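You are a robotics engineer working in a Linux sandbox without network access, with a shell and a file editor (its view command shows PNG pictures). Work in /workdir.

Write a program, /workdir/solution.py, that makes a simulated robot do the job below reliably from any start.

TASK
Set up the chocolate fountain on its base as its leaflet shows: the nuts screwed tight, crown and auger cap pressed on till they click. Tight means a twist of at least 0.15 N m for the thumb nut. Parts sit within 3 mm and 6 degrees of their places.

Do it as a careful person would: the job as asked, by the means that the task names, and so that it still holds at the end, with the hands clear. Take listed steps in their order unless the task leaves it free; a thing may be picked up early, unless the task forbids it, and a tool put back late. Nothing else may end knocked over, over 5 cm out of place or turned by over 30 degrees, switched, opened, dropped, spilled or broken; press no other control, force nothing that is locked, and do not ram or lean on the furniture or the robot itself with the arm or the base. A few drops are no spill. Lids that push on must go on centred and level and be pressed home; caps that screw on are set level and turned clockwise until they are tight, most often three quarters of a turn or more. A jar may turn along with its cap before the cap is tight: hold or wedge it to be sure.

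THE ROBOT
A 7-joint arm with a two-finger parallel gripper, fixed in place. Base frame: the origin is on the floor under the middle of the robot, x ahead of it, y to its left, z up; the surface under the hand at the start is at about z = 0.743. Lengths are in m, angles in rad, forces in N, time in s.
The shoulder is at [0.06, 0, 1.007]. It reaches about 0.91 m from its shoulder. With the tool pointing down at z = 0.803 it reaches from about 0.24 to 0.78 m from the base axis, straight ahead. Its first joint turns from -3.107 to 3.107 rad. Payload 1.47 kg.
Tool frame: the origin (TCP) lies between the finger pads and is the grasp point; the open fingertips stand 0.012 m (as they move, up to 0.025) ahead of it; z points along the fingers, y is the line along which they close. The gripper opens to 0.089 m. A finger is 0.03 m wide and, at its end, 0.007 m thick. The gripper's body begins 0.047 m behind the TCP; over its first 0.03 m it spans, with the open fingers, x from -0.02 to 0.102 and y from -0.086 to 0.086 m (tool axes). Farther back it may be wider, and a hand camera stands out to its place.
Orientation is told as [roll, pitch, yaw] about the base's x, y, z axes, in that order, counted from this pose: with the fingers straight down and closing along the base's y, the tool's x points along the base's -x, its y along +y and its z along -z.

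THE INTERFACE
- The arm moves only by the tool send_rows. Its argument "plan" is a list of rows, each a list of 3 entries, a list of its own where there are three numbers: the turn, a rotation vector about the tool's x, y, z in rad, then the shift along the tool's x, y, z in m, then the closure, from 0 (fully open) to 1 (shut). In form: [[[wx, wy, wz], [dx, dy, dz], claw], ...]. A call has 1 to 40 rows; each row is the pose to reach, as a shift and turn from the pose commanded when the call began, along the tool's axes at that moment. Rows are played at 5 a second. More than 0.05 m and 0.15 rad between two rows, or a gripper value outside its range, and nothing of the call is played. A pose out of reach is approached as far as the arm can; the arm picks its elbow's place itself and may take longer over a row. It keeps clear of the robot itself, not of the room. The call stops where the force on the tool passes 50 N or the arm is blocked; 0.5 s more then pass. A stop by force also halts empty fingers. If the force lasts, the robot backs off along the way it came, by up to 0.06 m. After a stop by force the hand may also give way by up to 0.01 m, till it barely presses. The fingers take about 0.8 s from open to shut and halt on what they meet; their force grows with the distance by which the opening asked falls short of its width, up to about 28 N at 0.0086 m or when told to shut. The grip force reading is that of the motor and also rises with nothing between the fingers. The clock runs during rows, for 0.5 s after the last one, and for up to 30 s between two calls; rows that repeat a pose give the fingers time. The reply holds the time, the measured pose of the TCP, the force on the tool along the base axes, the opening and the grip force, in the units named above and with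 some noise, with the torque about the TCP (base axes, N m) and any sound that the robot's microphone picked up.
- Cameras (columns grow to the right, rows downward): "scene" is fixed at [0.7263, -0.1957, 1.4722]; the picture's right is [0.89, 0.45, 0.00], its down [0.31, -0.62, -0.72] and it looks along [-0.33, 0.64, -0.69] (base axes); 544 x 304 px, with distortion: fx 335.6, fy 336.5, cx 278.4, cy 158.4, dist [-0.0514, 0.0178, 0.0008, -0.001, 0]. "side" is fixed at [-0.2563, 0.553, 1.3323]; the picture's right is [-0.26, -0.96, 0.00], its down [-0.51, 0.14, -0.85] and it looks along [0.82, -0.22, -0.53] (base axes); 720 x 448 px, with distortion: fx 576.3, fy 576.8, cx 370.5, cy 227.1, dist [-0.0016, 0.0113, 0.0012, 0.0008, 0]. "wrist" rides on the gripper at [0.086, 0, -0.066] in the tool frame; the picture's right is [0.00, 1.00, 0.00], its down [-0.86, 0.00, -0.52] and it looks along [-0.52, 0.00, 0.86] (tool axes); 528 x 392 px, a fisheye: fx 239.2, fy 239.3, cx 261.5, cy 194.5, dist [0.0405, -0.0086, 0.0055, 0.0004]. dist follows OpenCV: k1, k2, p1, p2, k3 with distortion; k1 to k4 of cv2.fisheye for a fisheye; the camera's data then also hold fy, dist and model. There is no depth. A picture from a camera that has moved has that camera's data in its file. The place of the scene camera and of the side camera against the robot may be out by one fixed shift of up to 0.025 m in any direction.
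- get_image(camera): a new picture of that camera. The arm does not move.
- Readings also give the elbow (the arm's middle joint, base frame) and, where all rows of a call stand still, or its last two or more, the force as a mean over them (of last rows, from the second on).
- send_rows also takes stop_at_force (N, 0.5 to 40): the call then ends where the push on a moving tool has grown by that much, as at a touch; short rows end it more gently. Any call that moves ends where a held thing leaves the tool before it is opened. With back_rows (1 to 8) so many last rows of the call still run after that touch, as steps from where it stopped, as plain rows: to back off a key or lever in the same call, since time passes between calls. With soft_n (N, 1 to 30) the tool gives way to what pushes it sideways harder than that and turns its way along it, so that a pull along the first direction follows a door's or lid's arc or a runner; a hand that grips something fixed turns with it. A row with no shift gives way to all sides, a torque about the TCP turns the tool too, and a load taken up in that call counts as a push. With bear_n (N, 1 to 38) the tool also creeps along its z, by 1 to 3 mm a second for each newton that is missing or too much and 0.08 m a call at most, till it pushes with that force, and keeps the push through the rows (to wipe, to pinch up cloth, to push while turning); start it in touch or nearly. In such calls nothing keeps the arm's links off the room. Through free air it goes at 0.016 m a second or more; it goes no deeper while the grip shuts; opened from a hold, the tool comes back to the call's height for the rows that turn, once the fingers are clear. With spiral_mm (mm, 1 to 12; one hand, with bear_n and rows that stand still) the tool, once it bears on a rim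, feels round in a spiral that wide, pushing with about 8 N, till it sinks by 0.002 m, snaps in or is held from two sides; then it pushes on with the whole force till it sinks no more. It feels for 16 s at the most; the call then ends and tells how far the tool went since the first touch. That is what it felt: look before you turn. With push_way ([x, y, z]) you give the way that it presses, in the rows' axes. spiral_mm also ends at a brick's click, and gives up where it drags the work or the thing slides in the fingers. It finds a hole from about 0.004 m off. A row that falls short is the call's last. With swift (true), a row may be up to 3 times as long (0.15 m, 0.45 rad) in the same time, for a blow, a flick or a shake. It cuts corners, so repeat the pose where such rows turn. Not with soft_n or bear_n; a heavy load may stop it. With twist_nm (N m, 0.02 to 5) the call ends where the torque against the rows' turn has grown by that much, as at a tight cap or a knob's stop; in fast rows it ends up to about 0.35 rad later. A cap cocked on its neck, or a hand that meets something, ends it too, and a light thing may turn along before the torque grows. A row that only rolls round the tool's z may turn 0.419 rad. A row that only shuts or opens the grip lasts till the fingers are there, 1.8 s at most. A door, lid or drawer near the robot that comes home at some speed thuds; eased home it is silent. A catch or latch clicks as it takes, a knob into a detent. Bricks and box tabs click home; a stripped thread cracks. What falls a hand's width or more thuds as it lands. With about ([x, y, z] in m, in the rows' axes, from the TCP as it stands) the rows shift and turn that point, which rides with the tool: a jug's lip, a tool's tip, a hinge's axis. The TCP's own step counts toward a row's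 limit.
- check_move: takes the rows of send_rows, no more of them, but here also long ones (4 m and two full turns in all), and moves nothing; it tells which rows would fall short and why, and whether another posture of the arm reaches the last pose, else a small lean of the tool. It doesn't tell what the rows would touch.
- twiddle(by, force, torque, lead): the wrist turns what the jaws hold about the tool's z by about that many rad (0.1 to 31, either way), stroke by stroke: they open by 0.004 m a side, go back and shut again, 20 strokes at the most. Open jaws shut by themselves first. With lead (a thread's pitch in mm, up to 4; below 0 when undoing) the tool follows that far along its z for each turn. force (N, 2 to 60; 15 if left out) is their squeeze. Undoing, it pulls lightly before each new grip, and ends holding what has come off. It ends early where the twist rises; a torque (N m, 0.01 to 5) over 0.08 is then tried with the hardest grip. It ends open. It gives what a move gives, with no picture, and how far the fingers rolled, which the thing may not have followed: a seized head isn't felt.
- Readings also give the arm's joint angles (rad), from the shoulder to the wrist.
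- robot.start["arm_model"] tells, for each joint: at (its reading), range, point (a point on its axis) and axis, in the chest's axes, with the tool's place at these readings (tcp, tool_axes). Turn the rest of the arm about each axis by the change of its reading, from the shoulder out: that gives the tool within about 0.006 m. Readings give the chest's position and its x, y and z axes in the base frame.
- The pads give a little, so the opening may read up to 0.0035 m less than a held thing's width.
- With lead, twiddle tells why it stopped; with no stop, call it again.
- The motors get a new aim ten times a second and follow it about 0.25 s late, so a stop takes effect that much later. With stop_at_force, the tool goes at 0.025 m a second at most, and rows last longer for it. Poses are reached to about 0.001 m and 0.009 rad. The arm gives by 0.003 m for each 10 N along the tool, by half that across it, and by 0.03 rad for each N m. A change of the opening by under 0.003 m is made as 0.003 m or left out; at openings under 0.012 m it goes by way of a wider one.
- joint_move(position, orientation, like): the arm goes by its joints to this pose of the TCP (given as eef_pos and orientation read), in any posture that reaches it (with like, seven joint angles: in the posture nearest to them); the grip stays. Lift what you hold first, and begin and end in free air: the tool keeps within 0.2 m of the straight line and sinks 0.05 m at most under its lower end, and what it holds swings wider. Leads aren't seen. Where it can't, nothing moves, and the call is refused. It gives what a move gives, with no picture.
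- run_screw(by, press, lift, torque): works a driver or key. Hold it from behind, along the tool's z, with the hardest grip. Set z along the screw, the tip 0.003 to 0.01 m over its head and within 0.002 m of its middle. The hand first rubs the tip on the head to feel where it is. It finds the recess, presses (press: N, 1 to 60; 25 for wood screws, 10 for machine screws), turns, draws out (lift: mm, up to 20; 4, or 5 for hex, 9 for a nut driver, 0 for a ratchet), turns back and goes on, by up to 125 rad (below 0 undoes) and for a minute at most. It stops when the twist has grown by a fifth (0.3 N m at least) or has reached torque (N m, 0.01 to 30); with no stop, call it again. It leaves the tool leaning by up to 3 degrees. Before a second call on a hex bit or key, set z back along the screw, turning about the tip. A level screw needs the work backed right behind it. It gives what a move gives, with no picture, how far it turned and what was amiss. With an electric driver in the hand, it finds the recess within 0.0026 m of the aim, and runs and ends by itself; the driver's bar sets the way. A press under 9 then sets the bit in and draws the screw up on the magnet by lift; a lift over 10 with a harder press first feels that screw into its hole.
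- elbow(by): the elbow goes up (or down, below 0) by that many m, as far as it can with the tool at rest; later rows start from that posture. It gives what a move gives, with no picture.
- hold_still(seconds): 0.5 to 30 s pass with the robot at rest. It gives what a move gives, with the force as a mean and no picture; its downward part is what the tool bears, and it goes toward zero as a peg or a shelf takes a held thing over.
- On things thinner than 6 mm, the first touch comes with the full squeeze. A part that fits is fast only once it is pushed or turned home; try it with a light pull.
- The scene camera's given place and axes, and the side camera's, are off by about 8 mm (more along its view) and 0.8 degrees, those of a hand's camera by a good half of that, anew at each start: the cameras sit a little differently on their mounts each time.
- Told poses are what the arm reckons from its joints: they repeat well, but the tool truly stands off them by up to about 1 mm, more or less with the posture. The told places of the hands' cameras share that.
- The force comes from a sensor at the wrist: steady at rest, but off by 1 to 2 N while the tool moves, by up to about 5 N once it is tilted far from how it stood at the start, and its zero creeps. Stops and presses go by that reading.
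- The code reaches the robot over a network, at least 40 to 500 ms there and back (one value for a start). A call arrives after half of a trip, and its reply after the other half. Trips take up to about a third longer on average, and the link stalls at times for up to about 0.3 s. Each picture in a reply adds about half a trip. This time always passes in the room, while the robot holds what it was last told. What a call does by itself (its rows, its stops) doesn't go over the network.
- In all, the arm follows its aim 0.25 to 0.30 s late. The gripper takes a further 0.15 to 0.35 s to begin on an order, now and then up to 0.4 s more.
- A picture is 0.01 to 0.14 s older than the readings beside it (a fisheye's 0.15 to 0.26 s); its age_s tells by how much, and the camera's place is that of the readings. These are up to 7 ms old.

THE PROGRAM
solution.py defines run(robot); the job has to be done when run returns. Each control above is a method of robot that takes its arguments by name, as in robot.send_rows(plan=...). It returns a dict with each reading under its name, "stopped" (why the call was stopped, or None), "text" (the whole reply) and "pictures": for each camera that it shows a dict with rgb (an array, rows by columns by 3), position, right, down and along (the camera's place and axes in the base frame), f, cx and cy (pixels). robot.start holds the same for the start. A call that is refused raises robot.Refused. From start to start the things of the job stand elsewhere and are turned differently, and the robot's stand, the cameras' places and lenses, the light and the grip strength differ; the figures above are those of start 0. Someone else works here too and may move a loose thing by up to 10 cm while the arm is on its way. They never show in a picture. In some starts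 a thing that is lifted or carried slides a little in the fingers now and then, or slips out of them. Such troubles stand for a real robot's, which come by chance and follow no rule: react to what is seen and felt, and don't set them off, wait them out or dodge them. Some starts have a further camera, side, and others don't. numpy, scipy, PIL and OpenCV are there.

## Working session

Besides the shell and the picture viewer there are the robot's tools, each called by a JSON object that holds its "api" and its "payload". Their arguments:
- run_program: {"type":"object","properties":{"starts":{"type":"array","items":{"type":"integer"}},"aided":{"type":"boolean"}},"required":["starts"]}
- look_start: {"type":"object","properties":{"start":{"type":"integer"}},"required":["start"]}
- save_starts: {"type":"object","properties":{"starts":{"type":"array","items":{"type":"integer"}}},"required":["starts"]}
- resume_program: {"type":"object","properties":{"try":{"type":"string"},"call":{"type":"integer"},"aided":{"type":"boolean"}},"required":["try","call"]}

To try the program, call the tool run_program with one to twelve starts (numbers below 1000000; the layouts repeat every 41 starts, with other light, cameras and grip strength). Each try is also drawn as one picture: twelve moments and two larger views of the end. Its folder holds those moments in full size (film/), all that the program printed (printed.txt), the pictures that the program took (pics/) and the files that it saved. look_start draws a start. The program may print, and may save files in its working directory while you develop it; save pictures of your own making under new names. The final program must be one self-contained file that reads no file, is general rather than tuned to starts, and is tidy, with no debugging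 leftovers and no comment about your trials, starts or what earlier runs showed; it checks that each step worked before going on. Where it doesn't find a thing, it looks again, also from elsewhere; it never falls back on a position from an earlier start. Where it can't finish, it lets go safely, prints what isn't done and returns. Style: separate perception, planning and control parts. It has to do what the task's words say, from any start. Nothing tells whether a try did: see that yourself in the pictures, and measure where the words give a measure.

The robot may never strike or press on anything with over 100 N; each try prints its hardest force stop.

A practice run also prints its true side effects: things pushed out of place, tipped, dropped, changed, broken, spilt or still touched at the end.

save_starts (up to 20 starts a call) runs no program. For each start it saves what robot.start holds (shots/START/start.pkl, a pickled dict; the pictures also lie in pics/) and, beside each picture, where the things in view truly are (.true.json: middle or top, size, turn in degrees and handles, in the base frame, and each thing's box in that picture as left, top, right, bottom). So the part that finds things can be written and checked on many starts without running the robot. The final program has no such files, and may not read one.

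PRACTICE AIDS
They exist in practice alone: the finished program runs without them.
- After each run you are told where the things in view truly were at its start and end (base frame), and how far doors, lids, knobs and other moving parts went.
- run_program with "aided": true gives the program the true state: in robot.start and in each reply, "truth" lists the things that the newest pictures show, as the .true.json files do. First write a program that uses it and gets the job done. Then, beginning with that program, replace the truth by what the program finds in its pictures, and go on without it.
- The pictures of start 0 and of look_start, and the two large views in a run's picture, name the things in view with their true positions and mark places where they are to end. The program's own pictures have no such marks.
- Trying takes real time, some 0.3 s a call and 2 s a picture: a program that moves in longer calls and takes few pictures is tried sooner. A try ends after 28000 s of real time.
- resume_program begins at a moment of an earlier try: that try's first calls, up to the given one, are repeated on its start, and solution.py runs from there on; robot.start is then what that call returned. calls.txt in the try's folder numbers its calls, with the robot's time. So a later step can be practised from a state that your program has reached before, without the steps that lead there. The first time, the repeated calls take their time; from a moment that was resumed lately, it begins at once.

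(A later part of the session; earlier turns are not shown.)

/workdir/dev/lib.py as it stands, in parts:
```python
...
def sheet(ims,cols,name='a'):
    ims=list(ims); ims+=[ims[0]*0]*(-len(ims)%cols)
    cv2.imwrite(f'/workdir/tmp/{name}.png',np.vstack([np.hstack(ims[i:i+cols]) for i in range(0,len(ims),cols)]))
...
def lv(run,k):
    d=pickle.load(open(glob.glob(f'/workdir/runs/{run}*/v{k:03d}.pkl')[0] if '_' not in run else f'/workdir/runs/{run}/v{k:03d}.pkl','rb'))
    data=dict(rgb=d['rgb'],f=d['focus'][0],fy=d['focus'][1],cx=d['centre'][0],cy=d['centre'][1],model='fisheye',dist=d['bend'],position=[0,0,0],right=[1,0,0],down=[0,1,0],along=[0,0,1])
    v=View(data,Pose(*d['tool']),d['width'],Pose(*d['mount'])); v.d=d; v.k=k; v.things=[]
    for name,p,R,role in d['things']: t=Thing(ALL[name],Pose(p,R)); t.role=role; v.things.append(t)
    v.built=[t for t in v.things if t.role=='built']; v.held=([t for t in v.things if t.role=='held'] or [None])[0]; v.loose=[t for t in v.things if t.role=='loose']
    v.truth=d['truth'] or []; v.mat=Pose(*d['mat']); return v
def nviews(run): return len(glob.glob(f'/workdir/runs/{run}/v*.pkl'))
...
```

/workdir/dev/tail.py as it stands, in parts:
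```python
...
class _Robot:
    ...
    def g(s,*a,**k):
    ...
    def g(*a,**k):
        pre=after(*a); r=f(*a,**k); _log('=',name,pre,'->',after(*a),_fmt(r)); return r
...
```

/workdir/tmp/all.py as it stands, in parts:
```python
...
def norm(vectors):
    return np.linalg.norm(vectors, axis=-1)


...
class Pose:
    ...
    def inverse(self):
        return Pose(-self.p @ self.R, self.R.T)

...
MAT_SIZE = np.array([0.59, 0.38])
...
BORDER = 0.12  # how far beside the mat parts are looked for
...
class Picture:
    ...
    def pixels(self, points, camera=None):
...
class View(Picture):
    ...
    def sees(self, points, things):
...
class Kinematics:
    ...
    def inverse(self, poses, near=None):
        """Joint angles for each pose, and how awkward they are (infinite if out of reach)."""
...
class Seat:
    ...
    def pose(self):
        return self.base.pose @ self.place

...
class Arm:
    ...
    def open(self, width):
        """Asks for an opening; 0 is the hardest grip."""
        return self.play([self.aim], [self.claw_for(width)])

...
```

{"api": "run_program", "payload": {"starts": [287,289,290,297,299,301,305,309,310,315,321,325], "aided": true}}

```text
start 287: the program ran to its end; ended at 2646 s after 1088 calls; force stops 0; side effects: none; picture: runs/041_start287/film.png
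truly, at the start (base frame, m): fountain base middle [0.536, 0.45, 0.791], turned -47.0 degrees; shaft seal middle [0.325, 0.567, 0.748], turned 16.0 degrees; fountain auger middle [0.38, 0.497, 0.824], turned -45.0 degrees; fountain tower middle [0.427, 0.649, 0.822], turned 94.0 degrees; crumb screen middle [0.258, 0.471, 0.755], turned -44.0 degrees; largest tier middle [0.712, 0.314, 0.756], turned -47.0 degrees; large tier middle [0.508, 0.165, 0.756], turned -120.0 degrees; small tier middle [0.584, 0.27, 0.756], turned -42.0 degrees; smallest tier middle [0.435, 0.287, 0.756], turned -23.0 degrees; thumb nut middle [0.369, 0.546, 0.751], turned 115.0 degrees; thumb nut middle [0.644, 0.378, 0.751], turned 31.0 degrees; thumb nut middle [0.383, 0.225, 0.75], turned 119.0 degrees; fountain crown middle [0.369, 0.379, 0.754], turned 96.0 degrees; auger cap middle [0.316, 0.31, 0.757], turned -53.0 degrees
truly, at the end (base frame, m): fountain base middle [0.553, 0.435, 0.791], turned -48.0 degrees; shaft seal middle [0.553, 0.435, 0.82], turned -12.0 degrees; fountain auger middle [0.553, 0.435, 0.906], turned -57.0 degrees; fountain tower middle [0.542, 0.439, 0.894], turned 72.0 degrees; crumb screen middle [0.552, 0.435, 0.827], turned -68.0 degrees; largest tier middle [0.554, 0.435, 0.865], turned -25.0 degrees; large tier middle [0.554, 0.435, 0.896], turned -98.0 degrees; small tier middle [0.554, 0.435, 0.921], turned -30.0 degrees; smallest tier middle [0.554, 0.435, 0.947], turned -21.0 degrees; thumb nut middle [0.589, 0.468, 0.827], turned -102.0 degrees; thumb nut middle [0.506, 0.45, 0.827], turned -143.0 degrees; fountain crown middle [0.518, 0.522, 0.766], turned -155.0 degrees; auger cap middle [0.316, 0.31, 0.757], turned -53.0 degrees; lantern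 cell middle [0.697, 0.106, 0.774], turned -45.0 degrees
Once more: the crumb screen is no longer where it was.
chaos crumb screen 7 14
Once more: the crumb screen left the fingers.
chaos crown 9 14
Once more: the crown left the fingers.
Once more: the crown did not click.
Once more: the crown is not to be found.
Once more: the crown is not to be found.
Once more: the crown is not to be found.
Once more: the crown is not to be found.
Once more: the crown is not to be found.
Once more: the crown is not to be found.
chaos stop at 11
time 2645.8 calls 1088 views 188

start 289: the program ran to its end; ended at 1096 s after 378 calls; force stops 0; side effects: none; picture: runs/041_start289/film.png
truly, at the start (base frame, m): fountain base middle [0.506, 0.427, 0.791], turned 46.0 degrees; shaft seal middle [0.415, 0.52, 0.748], turned -90.0 degrees; fountain auger middle [0.309, 0.426, 0.824], turned -45.0 degrees; fountain tower middle [0.269, 0.51, 0.822], turned -48.0 degrees; crumb screen middle [0.174, 0.41, 0.755], turned -44.0 degrees; largest tier middle [0.666, 0.279, 0.756], turned 94.0 degrees; large tier middle [0.494, 0.043, 0.756], turned 110.0 degrees; small tier middle [0.484, 0.222, 0.756], turned -49.0 degrees; smallest tier middle [0.367, 0.254, 0.756], turned 146.0 degrees; thumb nut middle [0.259, 0.24, 0.751], turned 70.0 degrees; thumb nut middle [0.346, 0.165, 0.751], turned -60.0 degrees; thumb nut middle [0.222, 0.299, 0.751], turned 19.0 degrees; fountain crown middle [0.297, 0.347, 0.754], turned -116.0 degrees; auger cap middle [0.569, 0.147, 0.757], turned 108.0 degrees; chocolate fountain leaflet middle [0.696, 0.573, 0.873], turned -52.0 degrees
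truly, at the end (base frame, m): fountain base middle [0.506, 0.427, 0.791], turned 46.0 degrees; shaft seal middle [0.476, 0.481, 0.825], turned 64.0 degrees; fountain auger middle [0.309, 0.426, 0.824], turned -45.0 degrees; fountain tower middle [0.269, 0.51, 0.822], turned -48.0 degrees; crumb screen middle [0.174, 0.41, 0.755], turned -44.0 degrees; largest tier middle [0.666, 0.279, 0.756], turned 94.0 degrees; large tier middle [0.494, 0.043, 0.756], turned 110.0 degrees; small tier middle [0.484, 0.222, 0.756], turned -49.0 degrees; smallest tier middle [0.367, 0.254, 0.756], turned 146.0 degrees; thumb nut middle [0.259, 0.24, 0.751], turned 70.0 degrees; thumb nut middle [0.346, 0.165, 0.751], turned -60.0 degrees; thumb nut middle [0.222, 0.299, 0.751], turned 19.0 degrees; fountain crown middle [0.297, 0.347, 0.754], turned -116.0 degrees; auger cap middle [0.569, 0.147, 0.757], turned 108.0 degrees; chocolate fountain leaflet middle [0.696, 0.573, 0.873], turned -52.0 degrees
chaos shaft seal 4 8
Once more: the shaft seal left the fingers.
Once more: the hand cannot get at the toppled shaft seal.
Once more: the hand cannot get at the toppled shaft seal.
Once more: the hand cannot get at the toppled shaft seal.
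Once more: the hand cannot get at the toppled shaft seal.
Once more: the hand cannot get at the toppled shaft seal.
Once more: the hand cannot get at the toppled shaft seal.
Once more: the hand cannot get at the toppled shaft seal.
chaos stop at 0
time 1095.6 calls 378 views 98

start 290: the program ran to its end; ended at 1306 s after 553 calls; force stops 0; side effects: none; picture: runs/041_start290/film.png
truly, at the start (base frame, m): fountain base middle [0.55, -0.217, 0.791], turned -90.0 degrees; shaft seal middle [0.64, 0.038, 0.748], turned 167.0 degrees; fountain auger middle [0.47, -0.067, 0.824], turned -90.0 degrees; fountain tower middle [0.545, 0.043, 0.822], turned 93.0 degrees; crumb screen middle [0.365, 0.011, 0.755], turned -90.0 degrees; largest tier middle [0.609, -0.394, 0.756], turned -94.0 degrees; large tier middle [0.353, -0.443, 0.756], turned -90.0 degrees; small tier middle [0.48, -0.424, 0.756], turned -91.0 degrees; smallest tier middle [0.368, -0.249, 0.756], turned -98.0 degrees; thumb nut middle [0.278, -0.321, 0.749], turned -161.0 degrees; thumb nut middle [0.423, -0.092, 0.751], turned -72.0 degrees; thumb nut middle [0.588, -0.046, 0.751], turned -136.0 degrees; fountain crown middle [0.375, -0.16, 0.754], turned -168.0 degrees; auger cap middle [0.291, -0.264, 0.757], turned -38.0 degrees; lantern cell middle [0.35, -0.568, 0.774], turned -90.0 degrees; lantern cell middle [0.418, -0.568, 0.774], turned -90.0 degrees
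truly, at the end (base frame, m): fountain base middle [0.55, -0.217, 0.791], turned -90.0 degrees; shaft seal middle [0.55, -0.217, 0.82], turned 140.0 degrees; fountain auger middle [0.55, -0.216, 0.906], turned -89.0 degrees; fountain tower middle [0.544, -0.206, 0.894], turned 30.0 degrees; crumb screen middle [0.365, 0.011, 0.755], turned -90.0 degrees; largest tier middle [0.609, -0.394, 0.756], turned -94.0 degrees; large tier middle [0.353, -0.443, 0.756], turned -90.0 degrees; small tier middle [0.48, -0.424, 0.756], turned -91.0 degrees; smallest tier middle [0.368, -0.249, 0.756], turned -98.0 degrees; thumb nut middle [0.526, -0.259, 0.827], turned 81.0 degrees; thumb nut middle [0.557, -0.167, 0.823], turned 124.0 degrees; thumb nut middle [0.599, -0.216, 0.827], turned -171.0 degrees; fountain crown middle [0.375, -0.16, 0.754], turned -168.0 degrees; auger cap middle [0.291, -0.264, 0.757], turned -38.0 degrees
chaos thumb nut 13 23
Once more: the thumb nut left the fingers.
Once more: the hand cannot get at the thumb nut.
Once more: the hand cannot get at the thumb nut.
Once more: the hand cannot get at the thumb nut.
Once more: the hand cannot get at the thumb nut.
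Once more: the hand cannot get at the thumb nut.
Once more: the hand cannot get at the thumb nut.
Once more: the hand cannot get at the thumb nut.
Once more: the hand cannot get at the thumb nut.
chaos stop at 5
time 1305.5 calls 553 views 87

start 297: the program ran to its end; ended at 1992 s after 916 calls; force stops 0; side effects: cf cap on the floor; picture: runs/041_start297/film.png
truly, at the start (base frame, m): fountain base middle [0.648, 0.349, 0.791], turned -44.0 degrees; shaft seal middle [0.408, 0.476, 0.748], turned 67.0 degrees; fountain auger middle [0.486, 0.391, 0.824], turned -45.0 degrees; fountain tower middle [0.535, 0.562, 0.822], turned -79.0 degrees; crumb screen middle [0.329, 0.346, 0.755], turned -67.0 degrees; largest tier middle [0.827, 0.232, 0.756], turned 1.0 degrees; large tier middle [0.669, 0.042, 0.756], turned -45.0 degrees; small tier middle [0.69, 0.168, 0.756], turned -45.0 degrees; smallest tier middle [0.569, 0.215, 0.756], turned -45.0 degrees; thumb nut middle [0.541, 0.064, 0.75], turned -131.0 degrees; thumb nut middle [0.586, 0.466, 0.751], turned -153.0 degrees; thumb nut middle [0.503, 0.447, 0.751], turned 30.0 degrees; fountain crown middle [0.487, 0.286, 0.754], turned -56.0 degrees; auger cap middle [0.521, 0.14, 0.757], turned -15.0 degrees
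truly, at the end (base frame, m): fountain base middle [0.622, 0.346, 0.791], turned -43.0 degrees; shaft seal middle [0.622, 0.346, 0.82], turned 42.0 degrees; fountain auger middle [0.622, 0.346, 0.906], turned -43.0 degrees; fountain tower middle [0.63, 0.355, 0.894], turned -43.0 degrees; crumb screen middle [0.622, 0.346, 0.827], turned -90.0 degrees; largest tier middle [0.622, 0.346, 0.865], turned 18.0 degrees; large tier middle [0.622, 0.346, 0.894], turned -18.0 degrees; small tier middle [0.622, 0.346, 0.921], turned -29.0 degrees; smallest tier middle [0.622, 0.346, 0.947], turned -38.0 degrees; thumb nut middle [0.636, 0.299, 0.827], turned 86.0 degrees; thumb nut middle [0.574, 0.357, 0.827], turned -169.0 degrees; thumb nut middle [0.655, 0.382, 0.827], turned -111.0 degrees; fountain crown middle [0.622, 0.346, 0.975], turned -57.0 degrees; auger cap middle [-0.532, -0.796, 0.013], turned 155.0 degrees; lantern cell middle [0.803, 0.0, 0.774], turned -45.0 degrees; lantern cell middle [0.755, -0.048, 0.774], turned -45.0 degrees
chaos thumb nut 8 12
Once more: the thumb nut left the fingers.
chaos auger cap 9 14
Once more: the auger cap left the fingers.
Once more: the auger cap did not click.
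Once more: the auger cap did not click.
Once more: the auger cap did not click.
Once more: the auger cap did not click.
Once more: the auger cap did not click.
Once more: the auger cap did not click.
Once more: the auger cap did not click.
chaos stop at 12
time 1992.1 calls 916 views 139

start 299: the program ran to its end; ended at 1905 s after 760 calls; force stops 0; side effects: none; picture: runs/041_start299/film.png
truly, at the start (base frame, m): fountain base middle [0.606, 0.384, 0.791], turned -45.0 degrees; shaft seal middle [0.376, 0.292, 0.748], turned -30.0 degrees; fountain auger middle [0.451, 0.426, 0.824], turned -45.0 degrees; fountain tower middle [0.509, 0.6, 0.822], turned 57.0 degrees; crumb screen middle [0.298, 0.406, 0.755], turned 102.0 degrees; largest tier middle [0.777, 0.285, 0.756], turned -158.0 degrees; large tier middle [0.608, 0.074, 0.756], turned -141.0 degrees; small tier middle [0.673, 0.181, 0.756], turned -48.0 degrees; smallest tier middle [0.534, 0.217, 0.756], turned -51.0 degrees; thumb nut middle [0.501, 0.278, 0.751], turned 42.0 degrees; thumb nut middle [0.467, 0.192, 0.751], turned -47.0 degrees; thumb nut middle [0.506, 0.471, 0.751], turned -101.0 degrees; fountain crown middle [0.441, 0.32, 0.754], turned 65.0 degrees; auger cap middle [0.485, 0.144, 0.757], turned 16.0 degrees
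truly, at the end (base frame, m): fountain base middle [0.602, 0.384, 0.791], turned -55.0 degrees; shaft seal middle [0.602, 0.384, 0.82], turned -46.0 degrees; fountain auger middle [0.602, 0.384, 0.906], turned -54.0 degrees; fountain tower middle [0.592, 0.389, 0.894], turned 64.0 degrees; crumb screen middle [0.602, 0.383, 0.827], turned 67.0 degrees; largest tier middle [0.777, 0.285, 0.756], turned -158.0 degrees; large tier middle [0.608, 0.074, 0.756], turned -141.0 degrees; small tier middle [0.673, 0.181, 0.756], turned -48.0 degrees; smallest tier middle [0.534, 0.217, 0.756], turned -51.0 degrees; thumb nut middle [0.606, 0.335, 0.827], turned 13.0 degrees; thumb nut middle [0.557, 0.404, 0.827], turned 66.0 degrees; thumb nut middle [0.642, 0.411, 0.827], turned 158.0 degrees; fountain crown middle [0.441, 0.32, 0.754], turned 65.0 degrees; auger cap middle [0.485, 0.144, 0.757], turned 16.0 degrees; lantern cell middle [0.72, -0.013, 0.774], turned -45.0 degrees; lantern cell middle [0.768, 0.035, 0.774], turned -45.0 degrees
chaos crumb screen 9 14
Once more: the crumb screen left the fingers.
Once more: the crumb screen is not to be found.
Once more: the crumb screen is not to be found.
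Once more: the crumb screen is not to be found.
Once more: the crumb screen is not to be found.
Once more: the crumb screen is not to be found.
Once more: the crumb screen is not to be found.
Once more: the crumb screen is not to be found.
chaos stop at 6
time 1905.1 calls 760 views 123

start 301: the program ran to its end; ended at 1808 s after 724 calls; force stops 0; side effects: none; picture: runs/041_start301/film.png
truly, at the start (base frame, m): fountain base middle [0.535, 0.455, 0.791], turned -45.0 degrees; shaft seal middle [0.283, 0.604, 0.748], turned 111.0 degrees; fountain auger middle [0.38, 0.497, 0.824], turned -45.0 degrees; fountain tower middle [0.427, 0.611, 0.822], turned 96.0 degrees; crumb screen middle [0.253, 0.451, 0.755], turned -118.0 degrees; largest tier middle [0.774, 0.352, 0.756], turned 43.0 degrees; large tier middle [0.557, 0.193, 0.756], turned -52.0 degrees; small tier middle [0.663, 0.268, 0.756], turned -121.0 degrees; smallest tier middle [0.452, 0.278, 0.756], turned -44.0 degrees; thumb nut middle [0.332, 0.283, 0.751], turned 119.0 degrees; thumb nut middle [0.419, 0.184, 0.748], turned 33.0 degrees; thumb nut middle [0.37, 0.236, 0.75], turned -116.0 degrees; fountain crown middle [0.38, 0.388, 0.754], turned -52.0 degrees; auger cap middle [0.407, 0.325, 0.757], turned 137.0 degrees
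truly, at the end (base frame, m): fountain base middle [0.518, 0.422, 0.791], turned -102.0 degrees; shaft seal middle [0.519, 0.423, 0.82], turned 30.0 degrees; fountain auger middle [0.519, 0.423, 0.906], turned -103.0 degrees; fountain tower middle [0.515, 0.433, 0.894], turned 17.0 degrees; crumb screen middle [0.253, 0.451, 0.755], turned -118.0 degrees; largest tier middle [0.774, 0.352, 0.756], turned 43.0 degrees; large tier middle [0.557, 0.193, 0.756], turned -52.0 degrees; small tier middle [0.663, 0.268, 0.756], turned -121.0 degrees; smallest tier middle [0.452, 0.278, 0.756], turned -44.0 degrees; thumb nut middle [0.098, 0.126, 0.056], turned 67.0 degrees; thumb nut middle [0.485, 0.386, 0.827], turned -179.0 degrees; thumb nut middle [0.503, 0.469, 0.827], turned -77.0 degrees; fountain crown middle [0.38, 0.388, 0.754], turned -52.0 degrees; auger cap middle [0.407, 0.325, 0.757], turned 137.0 degrees; lantern cell middle [0.649, 0.058, 0.774], turned -45.0 degrees; lantern cell middle [0.697, 0.01, 0.774], turned -45.0 degrees
chaos thumb nut 7 42
Once more: the thumb nut left the fingers.
Once more: the thumb nut is not to be found.
Once more: the thumb nut is not to be found.
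Once more: the thumb nut is not to be found.
Once more: the thumb nut is not to be found.
Once more: the thumb nut is not to be found.
Once more: the thumb nut is not to be found.
Once more: the thumb nut is not to be found.
Once more: the thumb nut is not to be found.
chaos stop at 5
time 1808.1 calls 724 views 138

start 305: the program ran to its end; ended at 2365 s after 897 calls; force stops 0; side effects: none; picture: runs/041_start305/film.png
truly, at the start (base frame, m): fountain base middle [0.537, 0.322, 0.791], turned -43.0 degrees; shaft seal middle [0.38, 0.19, 0.748], turned -34.0 degrees; fountain auger middle [0.38, 0.356, 0.824], turned -45.0 degrees; fountain tower middle [0.39, 0.491, 0.822], turned -146.0 degrees; crumb screen middle [0.25, 0.337, 0.755], turned -45.0 degrees; largest tier middle [0.713, 0.168, 0.756], turned -45.0 degrees; large tier middle [0.563, 0.007, 0.756], turned -45.0 degrees; small tier middle [0.584, 0.133, 0.756], turned -45.0 degrees; smallest tier middle [0.477, 0.161, 0.756], turned -45.0 degrees; thumb nut middle [0.411, 0.127, 0.751], turned -58.0 degrees; thumb nut middle [0.465, 0.429, 0.751], turned -139.0 degrees; thumb nut middle [0.359, 0.267, 0.751], turned 178.0 degrees; fountain crown middle [0.423, 0.232, 0.754], turned -52.0 degrees; auger cap middle [0.452, 0.058, 0.757], turned 16.0 degrees; lantern cell middle [0.649, -0.084, 0.774], turned -45.0 degrees; lantern cell middle [0.697, -0.036, 0.774], turned -45.0 degrees
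truly, at the end (base frame, m): fountain base middle [0.515, 0.321, 0.791], turned -43.0 degrees; shaft seal middle [0.516, 0.322, 0.82], turned -25.0 degrees; fountain auger middle [0.515, 0.321, 0.906], turned -43.0 degrees; fountain tower middle [0.519, 0.311, 0.894], turned -163.0 degrees; crumb screen middle [0.515, 0.322, 0.827], turned -69.0 degrees; largest tier middle [0.515, 0.322, 0.865], turned -18.0 degrees; large tier middle [0.515, 0.323, 0.894], turned -16.0 degrees; small tier middle [0.515, 0.322, 0.921], turned -28.0 degrees; smallest tier middle [0.515, 0.322, 0.947], turned -27.0 degrees; thumb nut middle [0.467, 0.332, 0.827], turned 165.0 degrees; thumb nut middle [0.53, 0.275, 0.827], turned -63.0 degrees; fountain crown middle [0.515, 0.322, 0.975], turned -32.0 degrees; auger cap middle [0.102, -0.18, 0.059], turned -104.0 degrees; lantern cell middle [0.649, -0.084, 0.774], turned -45.0 degrees; lantern cell middle [0.697, -0.036, 0.774], turned -45.0 degrees; lantern cell middle [0.697, -0.132, 0.774], turned -45.0 degrees
chaos auger cap 4 15
Once more: the auger cap left the fingers.
Once more: the auger cap is not to be found.
Once more: the auger cap is not to be found.
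Once more: the auger cap is not to be found.
Once more: the auger cap is not to be found.
Once more: the auger cap is not to be found.
Once more: the auger cap is not to be found.
Once more: the auger cap is not to be found.
chaos stop at 12
time 2364.4 calls 897 views 151

start 309: the program ran to its end; ended at 1958 s after 929 calls; force stops 0; side effects: none; picture: runs/041_start309/film.png
truly, at the start (base frame, m): fountain base middle [0.563, 0.289, 0.791], turned -47.0 degrees; shaft seal middle [0.481, 0.392, 0.748], turned 75.0 degrees; fountain auger middle [0.415, 0.32, 0.824], turned -45.0 degrees; fountain tower middle [0.429, 0.459, 0.822], turned -45.0 degrees; crumb screen middle [0.309, 0.266, 0.755], turned 48.0 degrees; largest tier middle [0.748, 0.133, 0.756], turned -45.0 degrees; large tier middle [0.598, -0.028, 0.756], turned -45.0 degrees; small tier middle [0.619, 0.097, 0.756], turned -45.0 degrees; smallest tier middle [0.491, 0.128, 0.756], turned -142.0 degrees; thumb nut middle [0.376, 0.142, 0.751], turned 44.0 degrees; thumb nut middle [0.418, 0.043, 0.748], turned -145.0 degrees; thumb nut middle [0.656, 0.183, 0.751], turned 144.0 degrees; fountain crown middle [0.417, 0.181, 0.754], turned 53.0 degrees; auger cap middle [0.718, 0.228, 0.757], turned 41.0 degrees; lantern cell middle [0.684, -0.119, 0.774], turned -45.0 degrees; lantern cell middle [0.733, -0.071, 0.774], turned -45.0 degrees
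truly, at the end (base frame, m): fountain base middle [0.542, 0.29, 0.791], turned -47.0 degrees; shaft seal middle [0.542, 0.29, 0.82], turned -143.0 degrees; fountain auger middle [0.542, 0.29, 0.906], turned -46.0 degrees; fountain tower middle [0.551, 0.298, 0.894], turned -47.0 degrees; crumb screen middle [0.541, 0.29, 0.827], turned 32.0 degrees; largest tier middle [0.542, 0.29, 0.865], turned -22.0 degrees; large tier middle [0.542, 0.29, 0.894], turned -12.0 degrees; small tier middle [0.542, 0.29, 0.921], turned -21.0 degrees; smallest tier middle [0.542, 0.29, 0.947], turned -129.0 degrees; thumb nut middle [0.578, 0.323, 0.827], turned -169.0 degrees; thumb nut middle [0.553, 0.242, 0.827], turned 21.0 degrees; fountain crown middle [0.542, 0.29, 0.975], turned 59.0 degrees; auger cap middle [0.855, 0.266, 0.753], turned 139.0 degrees
Once more: the shaft seal is not seen square between the fingers.
chaos auger cap 6 12
Once more: the auger cap left the fingers.
Once more: the auger cap did not click.
Once more: the auger cap did not click.
Once more: the auger cap did not click.
Once more: the auger cap did not click.
Once more: the auger cap did not click.
Once more: the auger cap did not click.
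Once more: the auger cap did not click.
chaos stop at 12
time 1958.3 calls 929 views 135

start 310: the program ran to its end; ended at 2069 s after 1000 calls; force stops 0; side effects: none; picture: runs/041_start310/film.png
truly, at the start (base frame, m): fountain base middle [0.571, 0.419, 0.791], turned -45.0 degrees; shaft seal middle [0.445, 0.35, 0.748], turned -158.0 degrees; fountain auger middle [0.415, 0.462, 0.824], turned -45.0 degrees; fountain tower middle [0.467, 0.585, 0.822], turned -89.0 degrees; crumb screen middle [0.286, 0.443, 0.755], turned -45.0 degrees; largest tier middle [0.775, 0.33, 0.756], turned -23.0 degrees; large tier middle [0.573, 0.076, 0.756], turned -113.0 degrees; small tier middle [0.663, 0.215, 0.756], turned -87.0 degrees; smallest tier middle [0.511, 0.251, 0.756], turned -33.0 degrees; thumb nut middle [0.47, 0.134, 0.749], turned -97.0 degrees; thumb nut middle [0.403, 0.286, 0.751], turned 3.0 degrees; thumb nut middle [0.423, 0.18, 0.749], turned -105.0 degrees; fountain crown middle [0.354, 0.339, 0.754], turned -82.0 degrees; auger cap middle [0.406, 0.39, 0.757], turned 137.0 degrees
truly, at the end (base frame, m): fountain base middle [0.558, 0.41, 0.791], turned -41.0 degrees; shaft seal middle [0.558, 0.411, 0.82], turned -160.0 degrees; fountain auger middle [0.558, 0.411, 0.906], turned -41.0 degrees; fountain tower middle [0.562, 0.4, 0.894], turned -161.0 degrees; crumb screen middle [0.558, 0.412, 0.827], turned -68.0 degrees; largest tier middle [0.558, 0.412, 0.865], turned -5.0 degrees; large tier middle [0.558, 0.411, 0.894], turned -75.0 degrees; small tier middle [0.558, 0.411, 0.921], turned -69.0 degrees; smallest tier middle [0.558, 0.411, 0.947], turned -25.0 degrees; thumb nut middle [0.51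, 0.42, 0.827], turned 12.0 degrees; thumb nut middle [0.59, 0.447, 0.827], turned -74.0 degrees; thumb nut middle [0.574, 0.364, 0.827], turned 118.0 degrees; fountain crown middle [0.558, 0.411, 0.975], turned -96.0 degrees; auger cap middle [0.558, 0.411, 0.986], turned 98.0 degrees; chocolate fountain leaflet middle [0.726, 0.679, 0.873], turned -47.0 degrees
Once more: the fingers did not close well on the thumb nut.
Once more: there is no free way.
chaos auger cap 6 12
Once more: the auger cap left the fingers.
time 2068.7 calls 1000 views 120

start 315: the program ran to its end; ended at 3366 s after 1536 calls; force stops 0; side effects: none; picture: runs/041_start315/film.png
truly, at the start (base frame, m): fountain base middle [0.55, -0.107, 0.791], turned -90.0 degrees; shaft seal middle [0.575, 0.039, 0.748], turned -111.0 degrees; fountain auger middle [0.47, 0.033, 0.824], turned -90.0 degrees; fountain tower middle [0.58, 0.147, 0.822], turned 40.0 degrees; crumb screen middle [0.364, 0.108, 0.755], turned -94.0 degrees; largest tier middle [0.606, -0.303, 0.756], turned 44.0 degrees; large tier middle [0.353, -0.343, 0.756], turned -90.0 degrees; small tier middle [0.457, -0.269, 0.756], turned -90.0 degrees; smallest tier middle [0.393, -0.167, 0.756], turned -74.0 degrees; thumb nut middle [0.278, -0.046, 0.75], turned 136.0 degrees; thumb nut middle [0.293, -0.167, 0.751], turned -64.0 degrees; thumb nut middle [0.422, -0.088, 0.751], turned 174.0 degrees; fountain crown middle [0.346, -0.036, 0.754], turned -9.0 degrees; auger cap middle [0.419, -0.007, 0.757], turned 127.0 degrees; lantern cell middle [0.418, -0.468, 0.774], turned -90.0 degrees; lantern cell middle [0.35, -0.468, 0.774], turned -90.0 degrees
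truly, at the end (base frame, m): fountain base middle [0.549, -0.107, 0.791], turned -90.0 degrees; fountain tower middle [0.543, -0.097, 0.894], turned 30.0 degrees; crumb screen middle [0.55, -0.108, 0.827], turned -120.0 degrees; largest tier middle [0.549, -0.108, 0.865], turned 68.0 degrees; large tier middle [0.549, -0.108, 0.894], turned -51.0 degrees; small tier middle [0.549, -0.107, 0.921], turned -70.0 degrees; smallest tier middle [0.549, -0.108, 0.947], turned -54.0 degrees; thumb nut middle [0.525, -0.149, 0.827], turned 8.0 degrees; thumb nut middle [0.598, -0.107, 0.827], turned 49.0 degrees; thumb nut middle [0.525, -0.064, 0.827], turned 50.0 degrees; fountain crown middle [0.549, -0.108, 0.975], turned -19.0 degrees; auger cap middle [0.549, -0.108, 0.986], turned 145.0 degrees; chocolate fountain leaflet middle [0.844, -0.103, 0.873], turned -85.0 degrees
chaos shaft seal 2 8
Once more: the shaft seal left the fingers.
Once more: the fingers did not close well on the shaft seal.
chaos auger cap 7 12
Once more: the auger cap left the fingers.
Once more: the auger cap does not go down.
Once more: the auger cap is no longer where it was.
Once more: the auger cap is no longer where it was.
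Once more: the auger cap is no longer where it was.
time 3365.9 calls 1536 views 285

start 321: the program ran to its end; ended at 1394 s after 508 calls; force stops 0; side effects: none; picture: runs/041_start321/film.png
truly, at the start (base frame, m): fountain base middle [0.606, 0.313, 0.791], turned -45.0 degrees; shaft seal middle [0.381, 0.191, 0.748], turned 40.0 degrees; fountain auger middle [0.451, 0.356, 0.824], turned -45.0 degrees; fountain tower middle [0.466, 0.486, 0.822], turned -24.0 degrees; crumb screen middle [0.315, 0.306, 0.755], turned -23.0 degrees; largest tier middle [0.784, 0.202, 0.756], turned -122.0 degrees; large tier middle [0.634, 0.007, 0.756], turned -45.0 degrees; small tier middle [0.655, 0.133, 0.756], turned -45.0 degrees; smallest tier middle [0.454, 0.233, 0.756], turned 35.0 degrees; thumb nut middle [0.401, 0.399, 0.751], turned -166.0 degrees; thumb nut middle [0.437, 0.101, 0.75], turned -8.0 degrees; thumb nut middle [0.576, 0.107, 0.751], turned 54.0 degrees; fountain crown middle [0.711, 0.066, 0.754], turned 39.0 degrees; auger cap middle [0.551, 0.187, 0.757], turned 78.0 degrees; lantern cell middle [0.72, -0.084, 0.774], turned -45.0 degrees; lantern cell middle [0.768, -0.036, 0.774], turned -45.0 degrees
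truly, at the end (base frame, m): fountain base middle [0.606, 0.313, 0.791], turned -45.0 degrees; shaft seal middle [0.606, 0.313, 0.82], turned -116.0 degrees; fountain auger middle [0.605, 0.313, 0.906], turned -44.0 degrees; fountain tower middle [0.587, 0.492, 0.762], turned -102.0 degrees; crumb screen middle [0.315, 0.306, 0.755], turned -23.0 degrees; largest tier middle [0.784, 0.202, 0.756], turned -122.0 degrees; large tier middle [0.634, 0.007, 0.756], turned -45.0 degrees; small tier middle [0.655, 0.133, 0.756], turned -45.0 degrees; smallest tier middle [0.454, 0.233, 0.756], turned 35.0 degrees; thumb nut middle [0.401, 0.399, 0.751], turned -166.0 degrees; thumb nut middle [0.437, 0.101, 0.75], turned -8.0 degrees; thumb nut middle [0.576, 0.107, 0.751], turned 54.0 degrees; fountain crown middle [0.711, 0.066, 0.754], turned 39.0 degrees; auger cap middle [0.551, 0.187, 0.757], turned 78.0 degrees; lantern cell middle [0.768, -0.036, 0.774], turned -45.0 degrees; lantern cell middle [0.72, -0.084, 0.774], turned -45.0 degrees
Once more: the shaft seal did not come up: stopped in row 1: the held thing left the tool; the commanded pose is now the measured one.
chaos auger 2 9
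Once more: the auger left the fingers.
Once more: the tower left the fingers.
Once more: the tower is not to be found.
Once more: the tower is not to be found.
Once more: the tower is not to be found.
Once more: a tall part is no longer where it was.
Once more: the tower is not to be found.
Once more: the tower is not to be found.
Once more: the tower is not to be found.
chaos stop at 2
time 1393.4 calls 508 views 120

start 325: the program ran to its end; ended at 1018 s after 393 calls; force stops 0; side effects: none; picture: runs/041_start325/film.png
truly, at the start (base frame, m): fountain base middle [0.465, 0.384, 0.791], turned -45.0 degrees; shaft seal middle [0.276, 0.31, 0.748], turned 44.0 degrees; fountain auger middle [0.309, 0.426, 0.824], turned -45.0 degrees; fountain tower middle [0.35, 0.573, 0.822], turned 32.0 degrees; crumb screen middle [0.182, 0.404, 0.755], turned -45.0 degrees; largest tier middle [0.642, 0.239, 0.756], turned -45.0 degrees; large tier middle [0.486, 0.043, 0.756], turned 89.0 degrees; small tier middle [0.513, 0.204, 0.756], turned -45.0 degrees; smallest tier middle [0.401, 0.24, 0.756], turned -43.0 degrees; thumb nut middle [0.233, 0.23, 0.748], turned -51.0 degrees; thumb nut middle [0.575, 0.144, 0.751], turned 110.0 degrees; thumb nut middle [0.607, 0.094, 0.75], turned -137.0 degrees; fountain crown middle [0.321, 0.166, 0.754], turned -10.0 degrees; auger cap middle [0.409, 0.131, 0.757], turned -43.0 degrees
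truly, at the end (base frame, m): fountain base middle [0.465, 0.384, 0.791], turned -45.0 degrees; shaft seal middle [0.465, 0.384, 0.82], turned 29.0 degrees; fountain auger middle [0.465, 0.384, 0.906], turned -44.0 degrees; fountain tower middle [0.567, 0.481, 0.761], turned -136.0 degrees; crumb screen middle [0.182, 0.404, 0.755], turned -45.0 degrees; largest tier middle [0.642, 0.239, 0.756], turned -45.0 degrees; large tier middle [0.486, 0.043, 0.756], turned 89.0 degrees; small tier middle [0.513, 0.204, 0.756], turned -45.0 degrees; smallest tier middle [0.401, 0.24, 0.756], turned -43.0 degrees; thumb nut middle [0.233, 0.23, 0.748], turned -51.0 degrees; thumb nut middle [0.575, 0.144, 0.751], turned 110.0 degrees; thumb nut middle [0.607, 0.094, 0.75], turned -137.0 degrees; fountain crown middle [0.321, 0.166, 0.754], turned -10.0 degrees; auger cap middle [0.409, 0.131, 0.757], turned -43.0 degrees; lantern cell middle [0.578, -0.013, 0.774], turned -45.0 degrees; lantern cell middle [0.627, 0.035, 0.774], turned -45.0 degrees
Once more: the tower left the fingers.
Once more: the tower is not to be found.
Once more: the tower is not to be found.
Once more: the tower is not to be found.
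Once more: the tower is not to be found.
Once more: the tower is not to be found.
Once more: the tower is not to be found.
Once more: the tower is not to be found.
chaos stop at 2
time 1018.2 calls 393 views 95
```

```bash
cd /workdir; for n in 321 325; do echo == $n; grep -B22 -A4 'TROUBLE.*tower left' runs/041_start$n/log.txt | sed 's/  */ /g' | cut -c1-230; done
```

```text
== 321
 212 519.4 = refit <tower [461.1 475.3 741.8] t0.1 y-53.6 s0.69> -> <tower [461.1 475.7 742. ] t0.2 y-53.9 s0.63> True
 212 519.4 > travel P[461.6 471.8 933.2]h96/31 0.0470
 213 522.6 . send 7 [461.8 472. 933.2] F [-0.6 -0.3 0.3] T-0.05 h-83.8 w 47.3 g 0 q [ 0.2 0.4 0.7 1.9 0.3 0.6 -1.1] e1.26
 213 522.6 < travel cpu0
 214 523.9 . hold 0 [461.8 472. 933.3] F [-0.9 -0.4 0.3] T-0.06 h-83.8 w 47.3 g 0 q [ 0.2 0.4 0.7 1.9 0.3 0.6 -1.1] e1.26
 215 523.9 view 41
 215 523.9 = refit <tower [461.1 475.7 742. ] t0.2 y-53.9 s0.63> -> <tower [460.7 475.4 742.2] t0.1 y-53.9 s0.68> True
 215 523.9 > travel P[461.2 471.7 933.4]h96/31 None
 216 527.2 . send 6 [461.2 472.4 933.1] F [-0.5 -0.3 0.4] T-0.02 h-83.7 w 47.3 g 0 q [ 0.2 0.4 0.7 1.9 0.3 0.6 -1.1] e1.26
 216 527.2 < travel cpu0
 217 529.5 . send 7 {'stop_at_force': 4.0} [461.3 471.3 908.6] F [-0.7 -0.4 0.4] T-0.05 h-83.8 w 47.3 g 0 q [ 0.2 0.4 0.7 1.9 0.3 0.6 -1.2] e1.25
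 217 529.5 > close_on <<run_path>.Grip object at 0x7fa43962f250>
 218 531.5 . send 1 [461.4 471.2 908.7] F [-0.3 0. 0.4] T-0.05 h-83.8 w 33.9 g 28 q [ 0.2 0.4 0.7 1.9 0.3 0.6 -1.2] e1.25
 218 531.5 < close_on True cpu0
 219 533.7 . send 7 [461.1 471.3 948.4] F [-0.5 -0.3 -2.6] T-0.03 h-83.8 w 33.9 g 28 q [ 0.2 0.4 0.7 1.9 0.3 0.7 -1.1] e1.26
 220 535.0 . hold 0 [461.1 471.3 948.4] F [-0.6 -0.5 -2.3] T-0.04 h-83.8 w 33.9 g 28 q [ 0.2 0.4 0.7 1.9 0.3 0.7 -1.1] e1.26
 221 535.0 view 42
 221 535.0 = fit_held <tower [460.2 475.5 781.9] t0.2 y-53.9 s0.68> -> <tower [460.4 475.4 781.6] t0.1 y-54.0 s0.57> 0.5650
 221 535.0 < pick cpu2
 221 535.0 > bring seat[605.8 313.9 813.7]
 221 535.0 > travel P[ 605. 310.1 1161. ]h75/31 None
 222 537.7 . send 16 [ 461.2 471.2 1083.9] F [-0.2 -0.7 -0.2] T-0.02 h-83.8 w 0.0 g 14 q [ 0.1 0.3 0.7 1.6 0.3 1. -1. ] e1.28 stopped in row 4: the held thing left the tool; the commanded pose is now the measured one
 222 537.7 TROUBLE travel the tower left the fingers
 222 537.7 > recover
 223 539.5 . hold 0 [ 461.2 471.2 1083.8] F [-0.6 -0.4 0.3] T-0.04 h-83.8 w 0.0 g 20 q [ 0.1 0.3 0.7 1.6 0.3 1. -1. ] e1.28
 224 540.9 . send 1 [ 461.2 471.2 1083.8] F [-0.4 -0.2 0.2] T-0.03 h-83.8 w 5.9 g 0 q [ 0.1 0.3 0.7 1.6 0.3 1. -1. ] e1.28
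 225 543.0 . send 6 [ 461.2 471. 1144.1] F [-0.6 -0.2 0.1] T-0.04 h-83.8 w 5.9 g 0 q [ 0.2 0.3 0.7 1.4 0.3 1.2 -1. ] e1.28
== 325
 101 213.1 > travel P[359.6 560.7 933.2]h152/31 0.0470
 102 215.2 . elbo 0 [359.7 560.4 978.3] F [ 0.1 -0.1 0.2] T0.03 h-27.7 w 47.1 g 0 q [ 0.8 0.7 0.1 1.1 0.5 1.4 -1.8] e1.21
 103 217.3 . send 7 [359.2 560.5 933.3] F [-0.1 -0.1 0.5] T0.02 h-27.9 w 47.1 g 0 q [ 0.8 0.7 0.1 1.2 0.5 1.4 -1.9] e1.20
 103 217.3 < travel cpu0
 104 218.5 . hold 0 [359.2 560.5 933.4] F [ 0. -0.1 0.5] T0.03 h-27.8 w 47.1 g 0 q [ 0.8 0.7 0.1 1.2 0.5 1.4 -1.9] e1.20
 105 218.5 view 18
 105 218.5 = refit <tower [356.6 561.8 742. ] t0.2 y1.8 s0.64> -> <tower [356.7 561.7 741.9] t0.2 y1.7 s0.65> True
 105 218.5 > travel P[359.7 560.8 933.2]h152/31 None
 106 221.4 . send 6 [359.2 560.5 933.4] F [-0.2 -0.2 0.3] T0.02 h-28.3 w 47.1 g 0 q [ 0.8 0.7 0.1 1.2 0.5 1.3 -1.9] e1.20
 106 221.4 < travel cpu0
 107 223.7 . send 8 {'stop_at_force': 4.0} [359.9 560.9 908. ] F [ 0. -0.2 0.3] T0.02 h-28.3 w 47.1 g 0 q [ 0.8 0.7 0.1 1.3 0.5 1.3 -1.9] e1.20
 107 223.7 > close_on <<run_path>.Grip object at 0x7f08bf3a3250>
 108 225.5 . send 1 [359.9 560.8 908.1] F [-0.1 -0.5 0.3] T0.06 h-28.3 w 33.9 g 28 q [ 0.8 0.7 0.1 1.3 0.5 1.3 -1.9] e1.20
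 108 225.5 < close_on True cpu0
 109 227.6 . send 7 [360.2 561.3 947.8] F [-0.2 -0.2 -2.3] T0.00 h-28.3 w 33.9 g 28 q [ 0.8 0.7 0.1 1.2 0.5 1.4 -1.9] e1.20
 110 228.8 . hold 0 [360.1 561.3 947.6] F [ 0. -0.3 -2.2] T0.00 h-28.4 w 33.9 g 28 q [ 0.8 0.7 0.1 1.2 0.5 1.4 -1.9] e1.20
 111 228.8 view 19
 111 228.8 = fit_held <tower [357.1 562.6 781.4] t0.1 y1.6 s0.65> -> <tower [356.8 562. 781.7] t0.4 y1.4 s0.58> 0.5775
 111 228.8 < pick cpu2
 111 228.8 > bring seat[464.1 384.1 814.7]
 111 228.8 > travel P[ 463. 380.5 1161.1]h75/31 None
 112 231.7 . send 19 [ 412.7 509.2 1118.6] F [ 0.1 -0.4 0.2] T0.00 h-55.7 w 0.0 g 23 q [ 0.8 0.5 0. 1.1 0.5 1.5 -1.4] e1.25 heard: thud stopped in row 7: the held thing left the tool; the commanded pose is now the measured one
 112 231.7 TROUBLE travel the tower left the fingers
 112 231.7 > recover
 113 233.3 . hold 0 [ 412.7 509.2 1118.5] F [-0.2 -0.3 0.2] T-0.02 h-55.6 w 0.0 g 23 q [ 0.8 0.5 0. 1.1 0.5 1.5 -1.4] e1.25
 114 234.9 . send 1 [ 412.7 509.2 1118.5] F [-0.2 -0.2 0.1] T-0.01 h-55.6 w 6.0 g 0 q [ 0.8 0.5 0. 1.1 0.5 1.5 -1.4] e1.25
 115 236.8 . send 6 [ 412.9 509.4 1178.5] F [ 0.1 -0.3 0.3] T0.02 h-55.6 w 6.0 g 0 q [ 0.8 0.6 0. 0.7 0.4 1.8 -1.3] e1.22
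```

```bash
cd /workdir && W=170 H=200 dev/T 041 4 310 309 315 | head -70
```

```text
== 310
 135 = refit <thumb nut [402.7 285.4 742.2] t0.9 s0.66> True
 138 = refit <thumb nut [402.3 285.9 743.1] t1.4 s0.53> True
 140 > close_on <<run_path>.Grip object at 0x7f0caa960770>
 141 < close_on False
 142 TROUBLE pick the fingers did not close well on the thumb nut
 651 < sits True
 651 < fit_next DONE 6
 651 > turn_base_back
 651 > turn_base -0.8955 [0.5685, 0.416, 0.8147]
 651 TROUBLE travel there is no free way
 872 < close_on True
 875 = fit_held <auger cap [407.5 390.2 781.9] t0.3 s0.66> 0.6644
 875 > bring seat[558.5 410.7 973.2]
 877 1842.3 CHAOS ('auger cap', 1) 6 of 12
 878 TROUBLE bring the auger cap left the fingers
== 309
 52 < come_down
 61 > close_on <<run_path>.Grip object at 0x7f1641920ad0>
 63 < close_on True
 66 = fit_held <shaft seal [480. 391.9 781.2] t1.8 s0.10> 0.1002
 66 TROUBLE pick the shaft seal is not seen square between the fingers
 730 < close_on True
 733 = fit_held <auger cap [717.2 227.5 782.6] t0.1 s0.64> 0.6352
 733 > bring seat[541. 288.2 973.6]
 735 1529.1 CHAOS ('auger cap', 1) 6 of 12
 736 TROUBLE bring the auger cap left the fingers
 787 > click_on <auger cap [542.3 290.7 972.4] t0.5 s0.36> seat[542.4 290.3 973.5] 0.0300
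 789 = fit_fountain <base [542.3 290.4 816.2] t0.0 y43.0 s0.57> 0.5362
 789 > press [0.5434, 0.2907, 1.0035] 43 
 791 < press False
 793 TROUBLE click_on the auger cap did not click
 807 > click_on <auger cap [542.9 291.3 972.9] t1.1 s0.31> seat[542.6 290.1 973.6] 0.0300
 809 = fit_fountain <base [542.7 290.2 816.2] t0.0 y43.0 s0.57> 0.5399
 809 > press [0.5419, 0.291, 1.0035] 43 
 811 < press False
 813 TROUBLE click_on the auger cap did not click
 828 > click_on <auger cap [543.1 291.2 972.9] t0.8 s0.31> seat[542.7 290.3 973.6] 0.0300
 830 = fit_fountain <base [542.7 290.3 816.4] t0.0 y43.0 s0.57> 0.5350
 830 > press [0.5424, 0.2893, 1.0037] 43 
 832 < press False
 834 TROUBLE click_on the auger cap did not click
 849 > click_on <auger cap [543. 291. 973.2] t1.5 s0.33> seat[542.7 290. 973.7] 0.0300
 851 = fit_fountain <base [542.7 290. 816.5] t0.0 y43.0 s0.57> 0.5270
 851 > press [0.543, 0.2911, 1.0038] 43 
 854 < press False
 856 TROUBLE click_on the auger cap did not click
 868 > click_on <auger cap [541. 290.1 974.7] t0.7 s0.25> seat[541.1 289.3 973.2] 0.0300
 870 = fit_fountain <base [541.1 289.4 815.8] t0.0 y43.0 s0.57> 0.5074
 870 > press [0.54, 0.2891, 1.0031] 43 
 873 < press False
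 875 TROUBLE click_on the auger cap did not click
 887 > click_on <auger cap [540.7 290.3 974.7] t1.5 s0.29> seat[540.7 289.4 973.4] 0.0300
 889 = fit_fountain <base [540.7 289.4 816.1] t0.0 y43.0 s0.57> 0.4868
 889 > press [0.5414, 0.2886, 1.0034] 43 
 891 < press False
 893 TROUBLE click_on the auger cap did not click
 909 > click_on <auger cap [542.7 291.3 973.1] t0.9 s0.28> seat[542.7 290.3 973.6] 0.0300
 911 = fit_fountain <base [542.7 290.3 816.3] t0.0 y43.0 s0.57> 0.5435
 911 > press [0.5441, 0.2916, 1.0036] 43 
 913 < press False
 915 TROUBLE click_on the auger cap did not click
== 315
 37 < close_on True
 40 = fit_held <shaft seal [575. 37.3 781.8] t1.2 s0.39> 0.3937
 40 > bring seat[ 549.1 -107. 814.5]
 42 103.2 CHAOS ('shaft seal', 13) 2 of 8
 43 TROUBLE bring the shaft seal left the fingers
 107 = refit <shaft seal [554.7 33.3 742.7] t1.6 s0.77> True
 110 = refit <shaft seal [554.4 33.5 742.9] t1.4 s0.62> True
```

```bash
cd /workdir && for n in 287 290 297 299 301 305 309 310 315 321 325; do echo -n "$n "; awk '/DONE 1 /{exit} {print}' runs/041_start$n/log.txt | grep -E '< lower_to|< press|fit_seated' | tail -4 | sed 's/  */ /g; s/cpu[0-9]*//; s/<shaft seal \[[^>]*> -> //; s/^ [0-9]* [0-9.]* //' | tr '\n' '|' | cut -c1-200; echo; done; grep -E 'fit_seated <large tier' runs/041_start287/log.txt | sed 's/  */ /g' | cut -c1-200
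```

```text
287 < lower_to h 17.8 |< press False |< press True |= fit_seated <shaft seal [536.8 449.1 815.1] t0.4 s0.75> 0.7452|

290 < press False |< press False |< press True |= fit_seated <shaft seal [ 548.8 -217.2 815.1] t0.2 s0.73> 0.7251|

297 < lower_to h 30.2 |< lower_to h 18.6 |< press True |= fit_seated <shaft seal [648.4 348.6 815.6] t0.5 s0.79> 0.7882|

299 < lower_to h 30.2 |< lower_to h 6.8 |< press True |= fit_seated <shaft seal [606.1 383.7 815.3] t0.4 s0.81> 0.8108|

301 < press False |< press False |< press True |= fit_seated <shaft seal [535.6 454.5 815.3] t0.5 s0.83> 0.8302|

305 < lower_to h 29.9 |< lower_to h 7.7 |< press True |= fit_seated <shaft seal [537.4 321.3 815.1] t0.6 s0.81> 0.8107|

309 < lower_to h 17.4 |< press False |< press True |= fit_seated <shaft seal [562.3 289.1 815.3] t0.3 s0.79> 0.7900|

310 < lower_to h 29.6 |< lower_to h 7.3 |< press True |= fit_seated <shaft seal [571.3 418.9 815.7] t0.4 s0.83> 0.8336|

315 < lower_to h 17.0 |< press False |< press True |= fit_seated <shaft seal [ 550.3 -107.6 815.3] t0.5 s0.72> 0.7178|

321 < lower_to h 8.4 |< press False |< press True |= fit_seated <shaft seal [605.4 313.3 813.8] t0.8 s0.74> 0.7366|

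325 < lower_to h 29.9 |< lower_to h 7.3 |< press True |= fit_seated <shaft seal [464.8 383.6 814.9] t0.4 s0.77> 0.7698|

 621 1534.3 = fit_seated <large tier [554.3 434.3 881.6] t0.3 s0.47> -> <large tier [553.8 434.5 881.3] t1.1 s0.70> 0.7000
```

```bash
cd /workdir && cat > tmp/e1.py <<'EOF'
exec(open('dev/lib.py').read())
ims=[]
for run,name,h in (('041_start321','fountain tower',90),('041_start325','fountain tower',90),('041_start287','fountain crown',45),('041_start309','auger cap',45)):
    N=nviews(run); last=None; got=[]
    for k in range(N-1,N-40,-1):
        v=lv(run,k)
        for t in v.truth:
            if t['name']==name:
                if last is None: last=t; print(run,t['centre'],t['tilt'],t['yaw'],t.get('foot_top_z'),'base',v.built[0].pose.p*1e3, 'mat', (v.mat.inverse()@np.array(t['centre']))*1e3)
                c=np.array(t['centre'])
                if v.sees(c[None],v.built)[0]: got.append((norm(v.camera.p-c),k,v,c))
    got.sort(key=lambda g:g[0]); print(len(got))
    for d,k,v,c in got[:1]+got[3:4]+got[7:8]+got[11:12]:
        u=v.pixels(c[None])[0]; s=260/(2*h); M=np.array([[s,0,-(u[0]-h)*s],[0,s,-(u[1]-h)*s]])
        ims.append(cv2.warpAffine(v.rgb[...,::-1],M,(260,260),flags=cv2.INTER_CUBIC))
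    while len(ims)%4: ims.append(ims[0]*0)
sheet(ims,4); print(MAT_SIZE,BORDER)
EOF
python3 tmp/e1.py
```

```text
041_start321 [0.587, 0.492, 0.762] 98 -102.0 [0.682, 0.842] base [605.78 313.61 813.59] mat [-146.15  194.02   19.  ]
23
041_start325 [0.567, 0.481, 0.761] 97 -136.0 [0.681, 0.841] base [464.43 383.04 814.23] mat [  4.91 227.72  18.  ]
22
041_start287 [0.518, 0.522, 0.766] 64 -155.0 [0.732, 0.801] base [552.78 435.08 815.86] mat [-62.83 115.39  23.  ]
15
041_start309 [0.855, 0.266, 0.753] 86 139.0 [0.735, 0.771] base [542.3  289.24 816.42] mat [197.59 274.81  10.  ]
36
[0.59 0.38] 0.12
```

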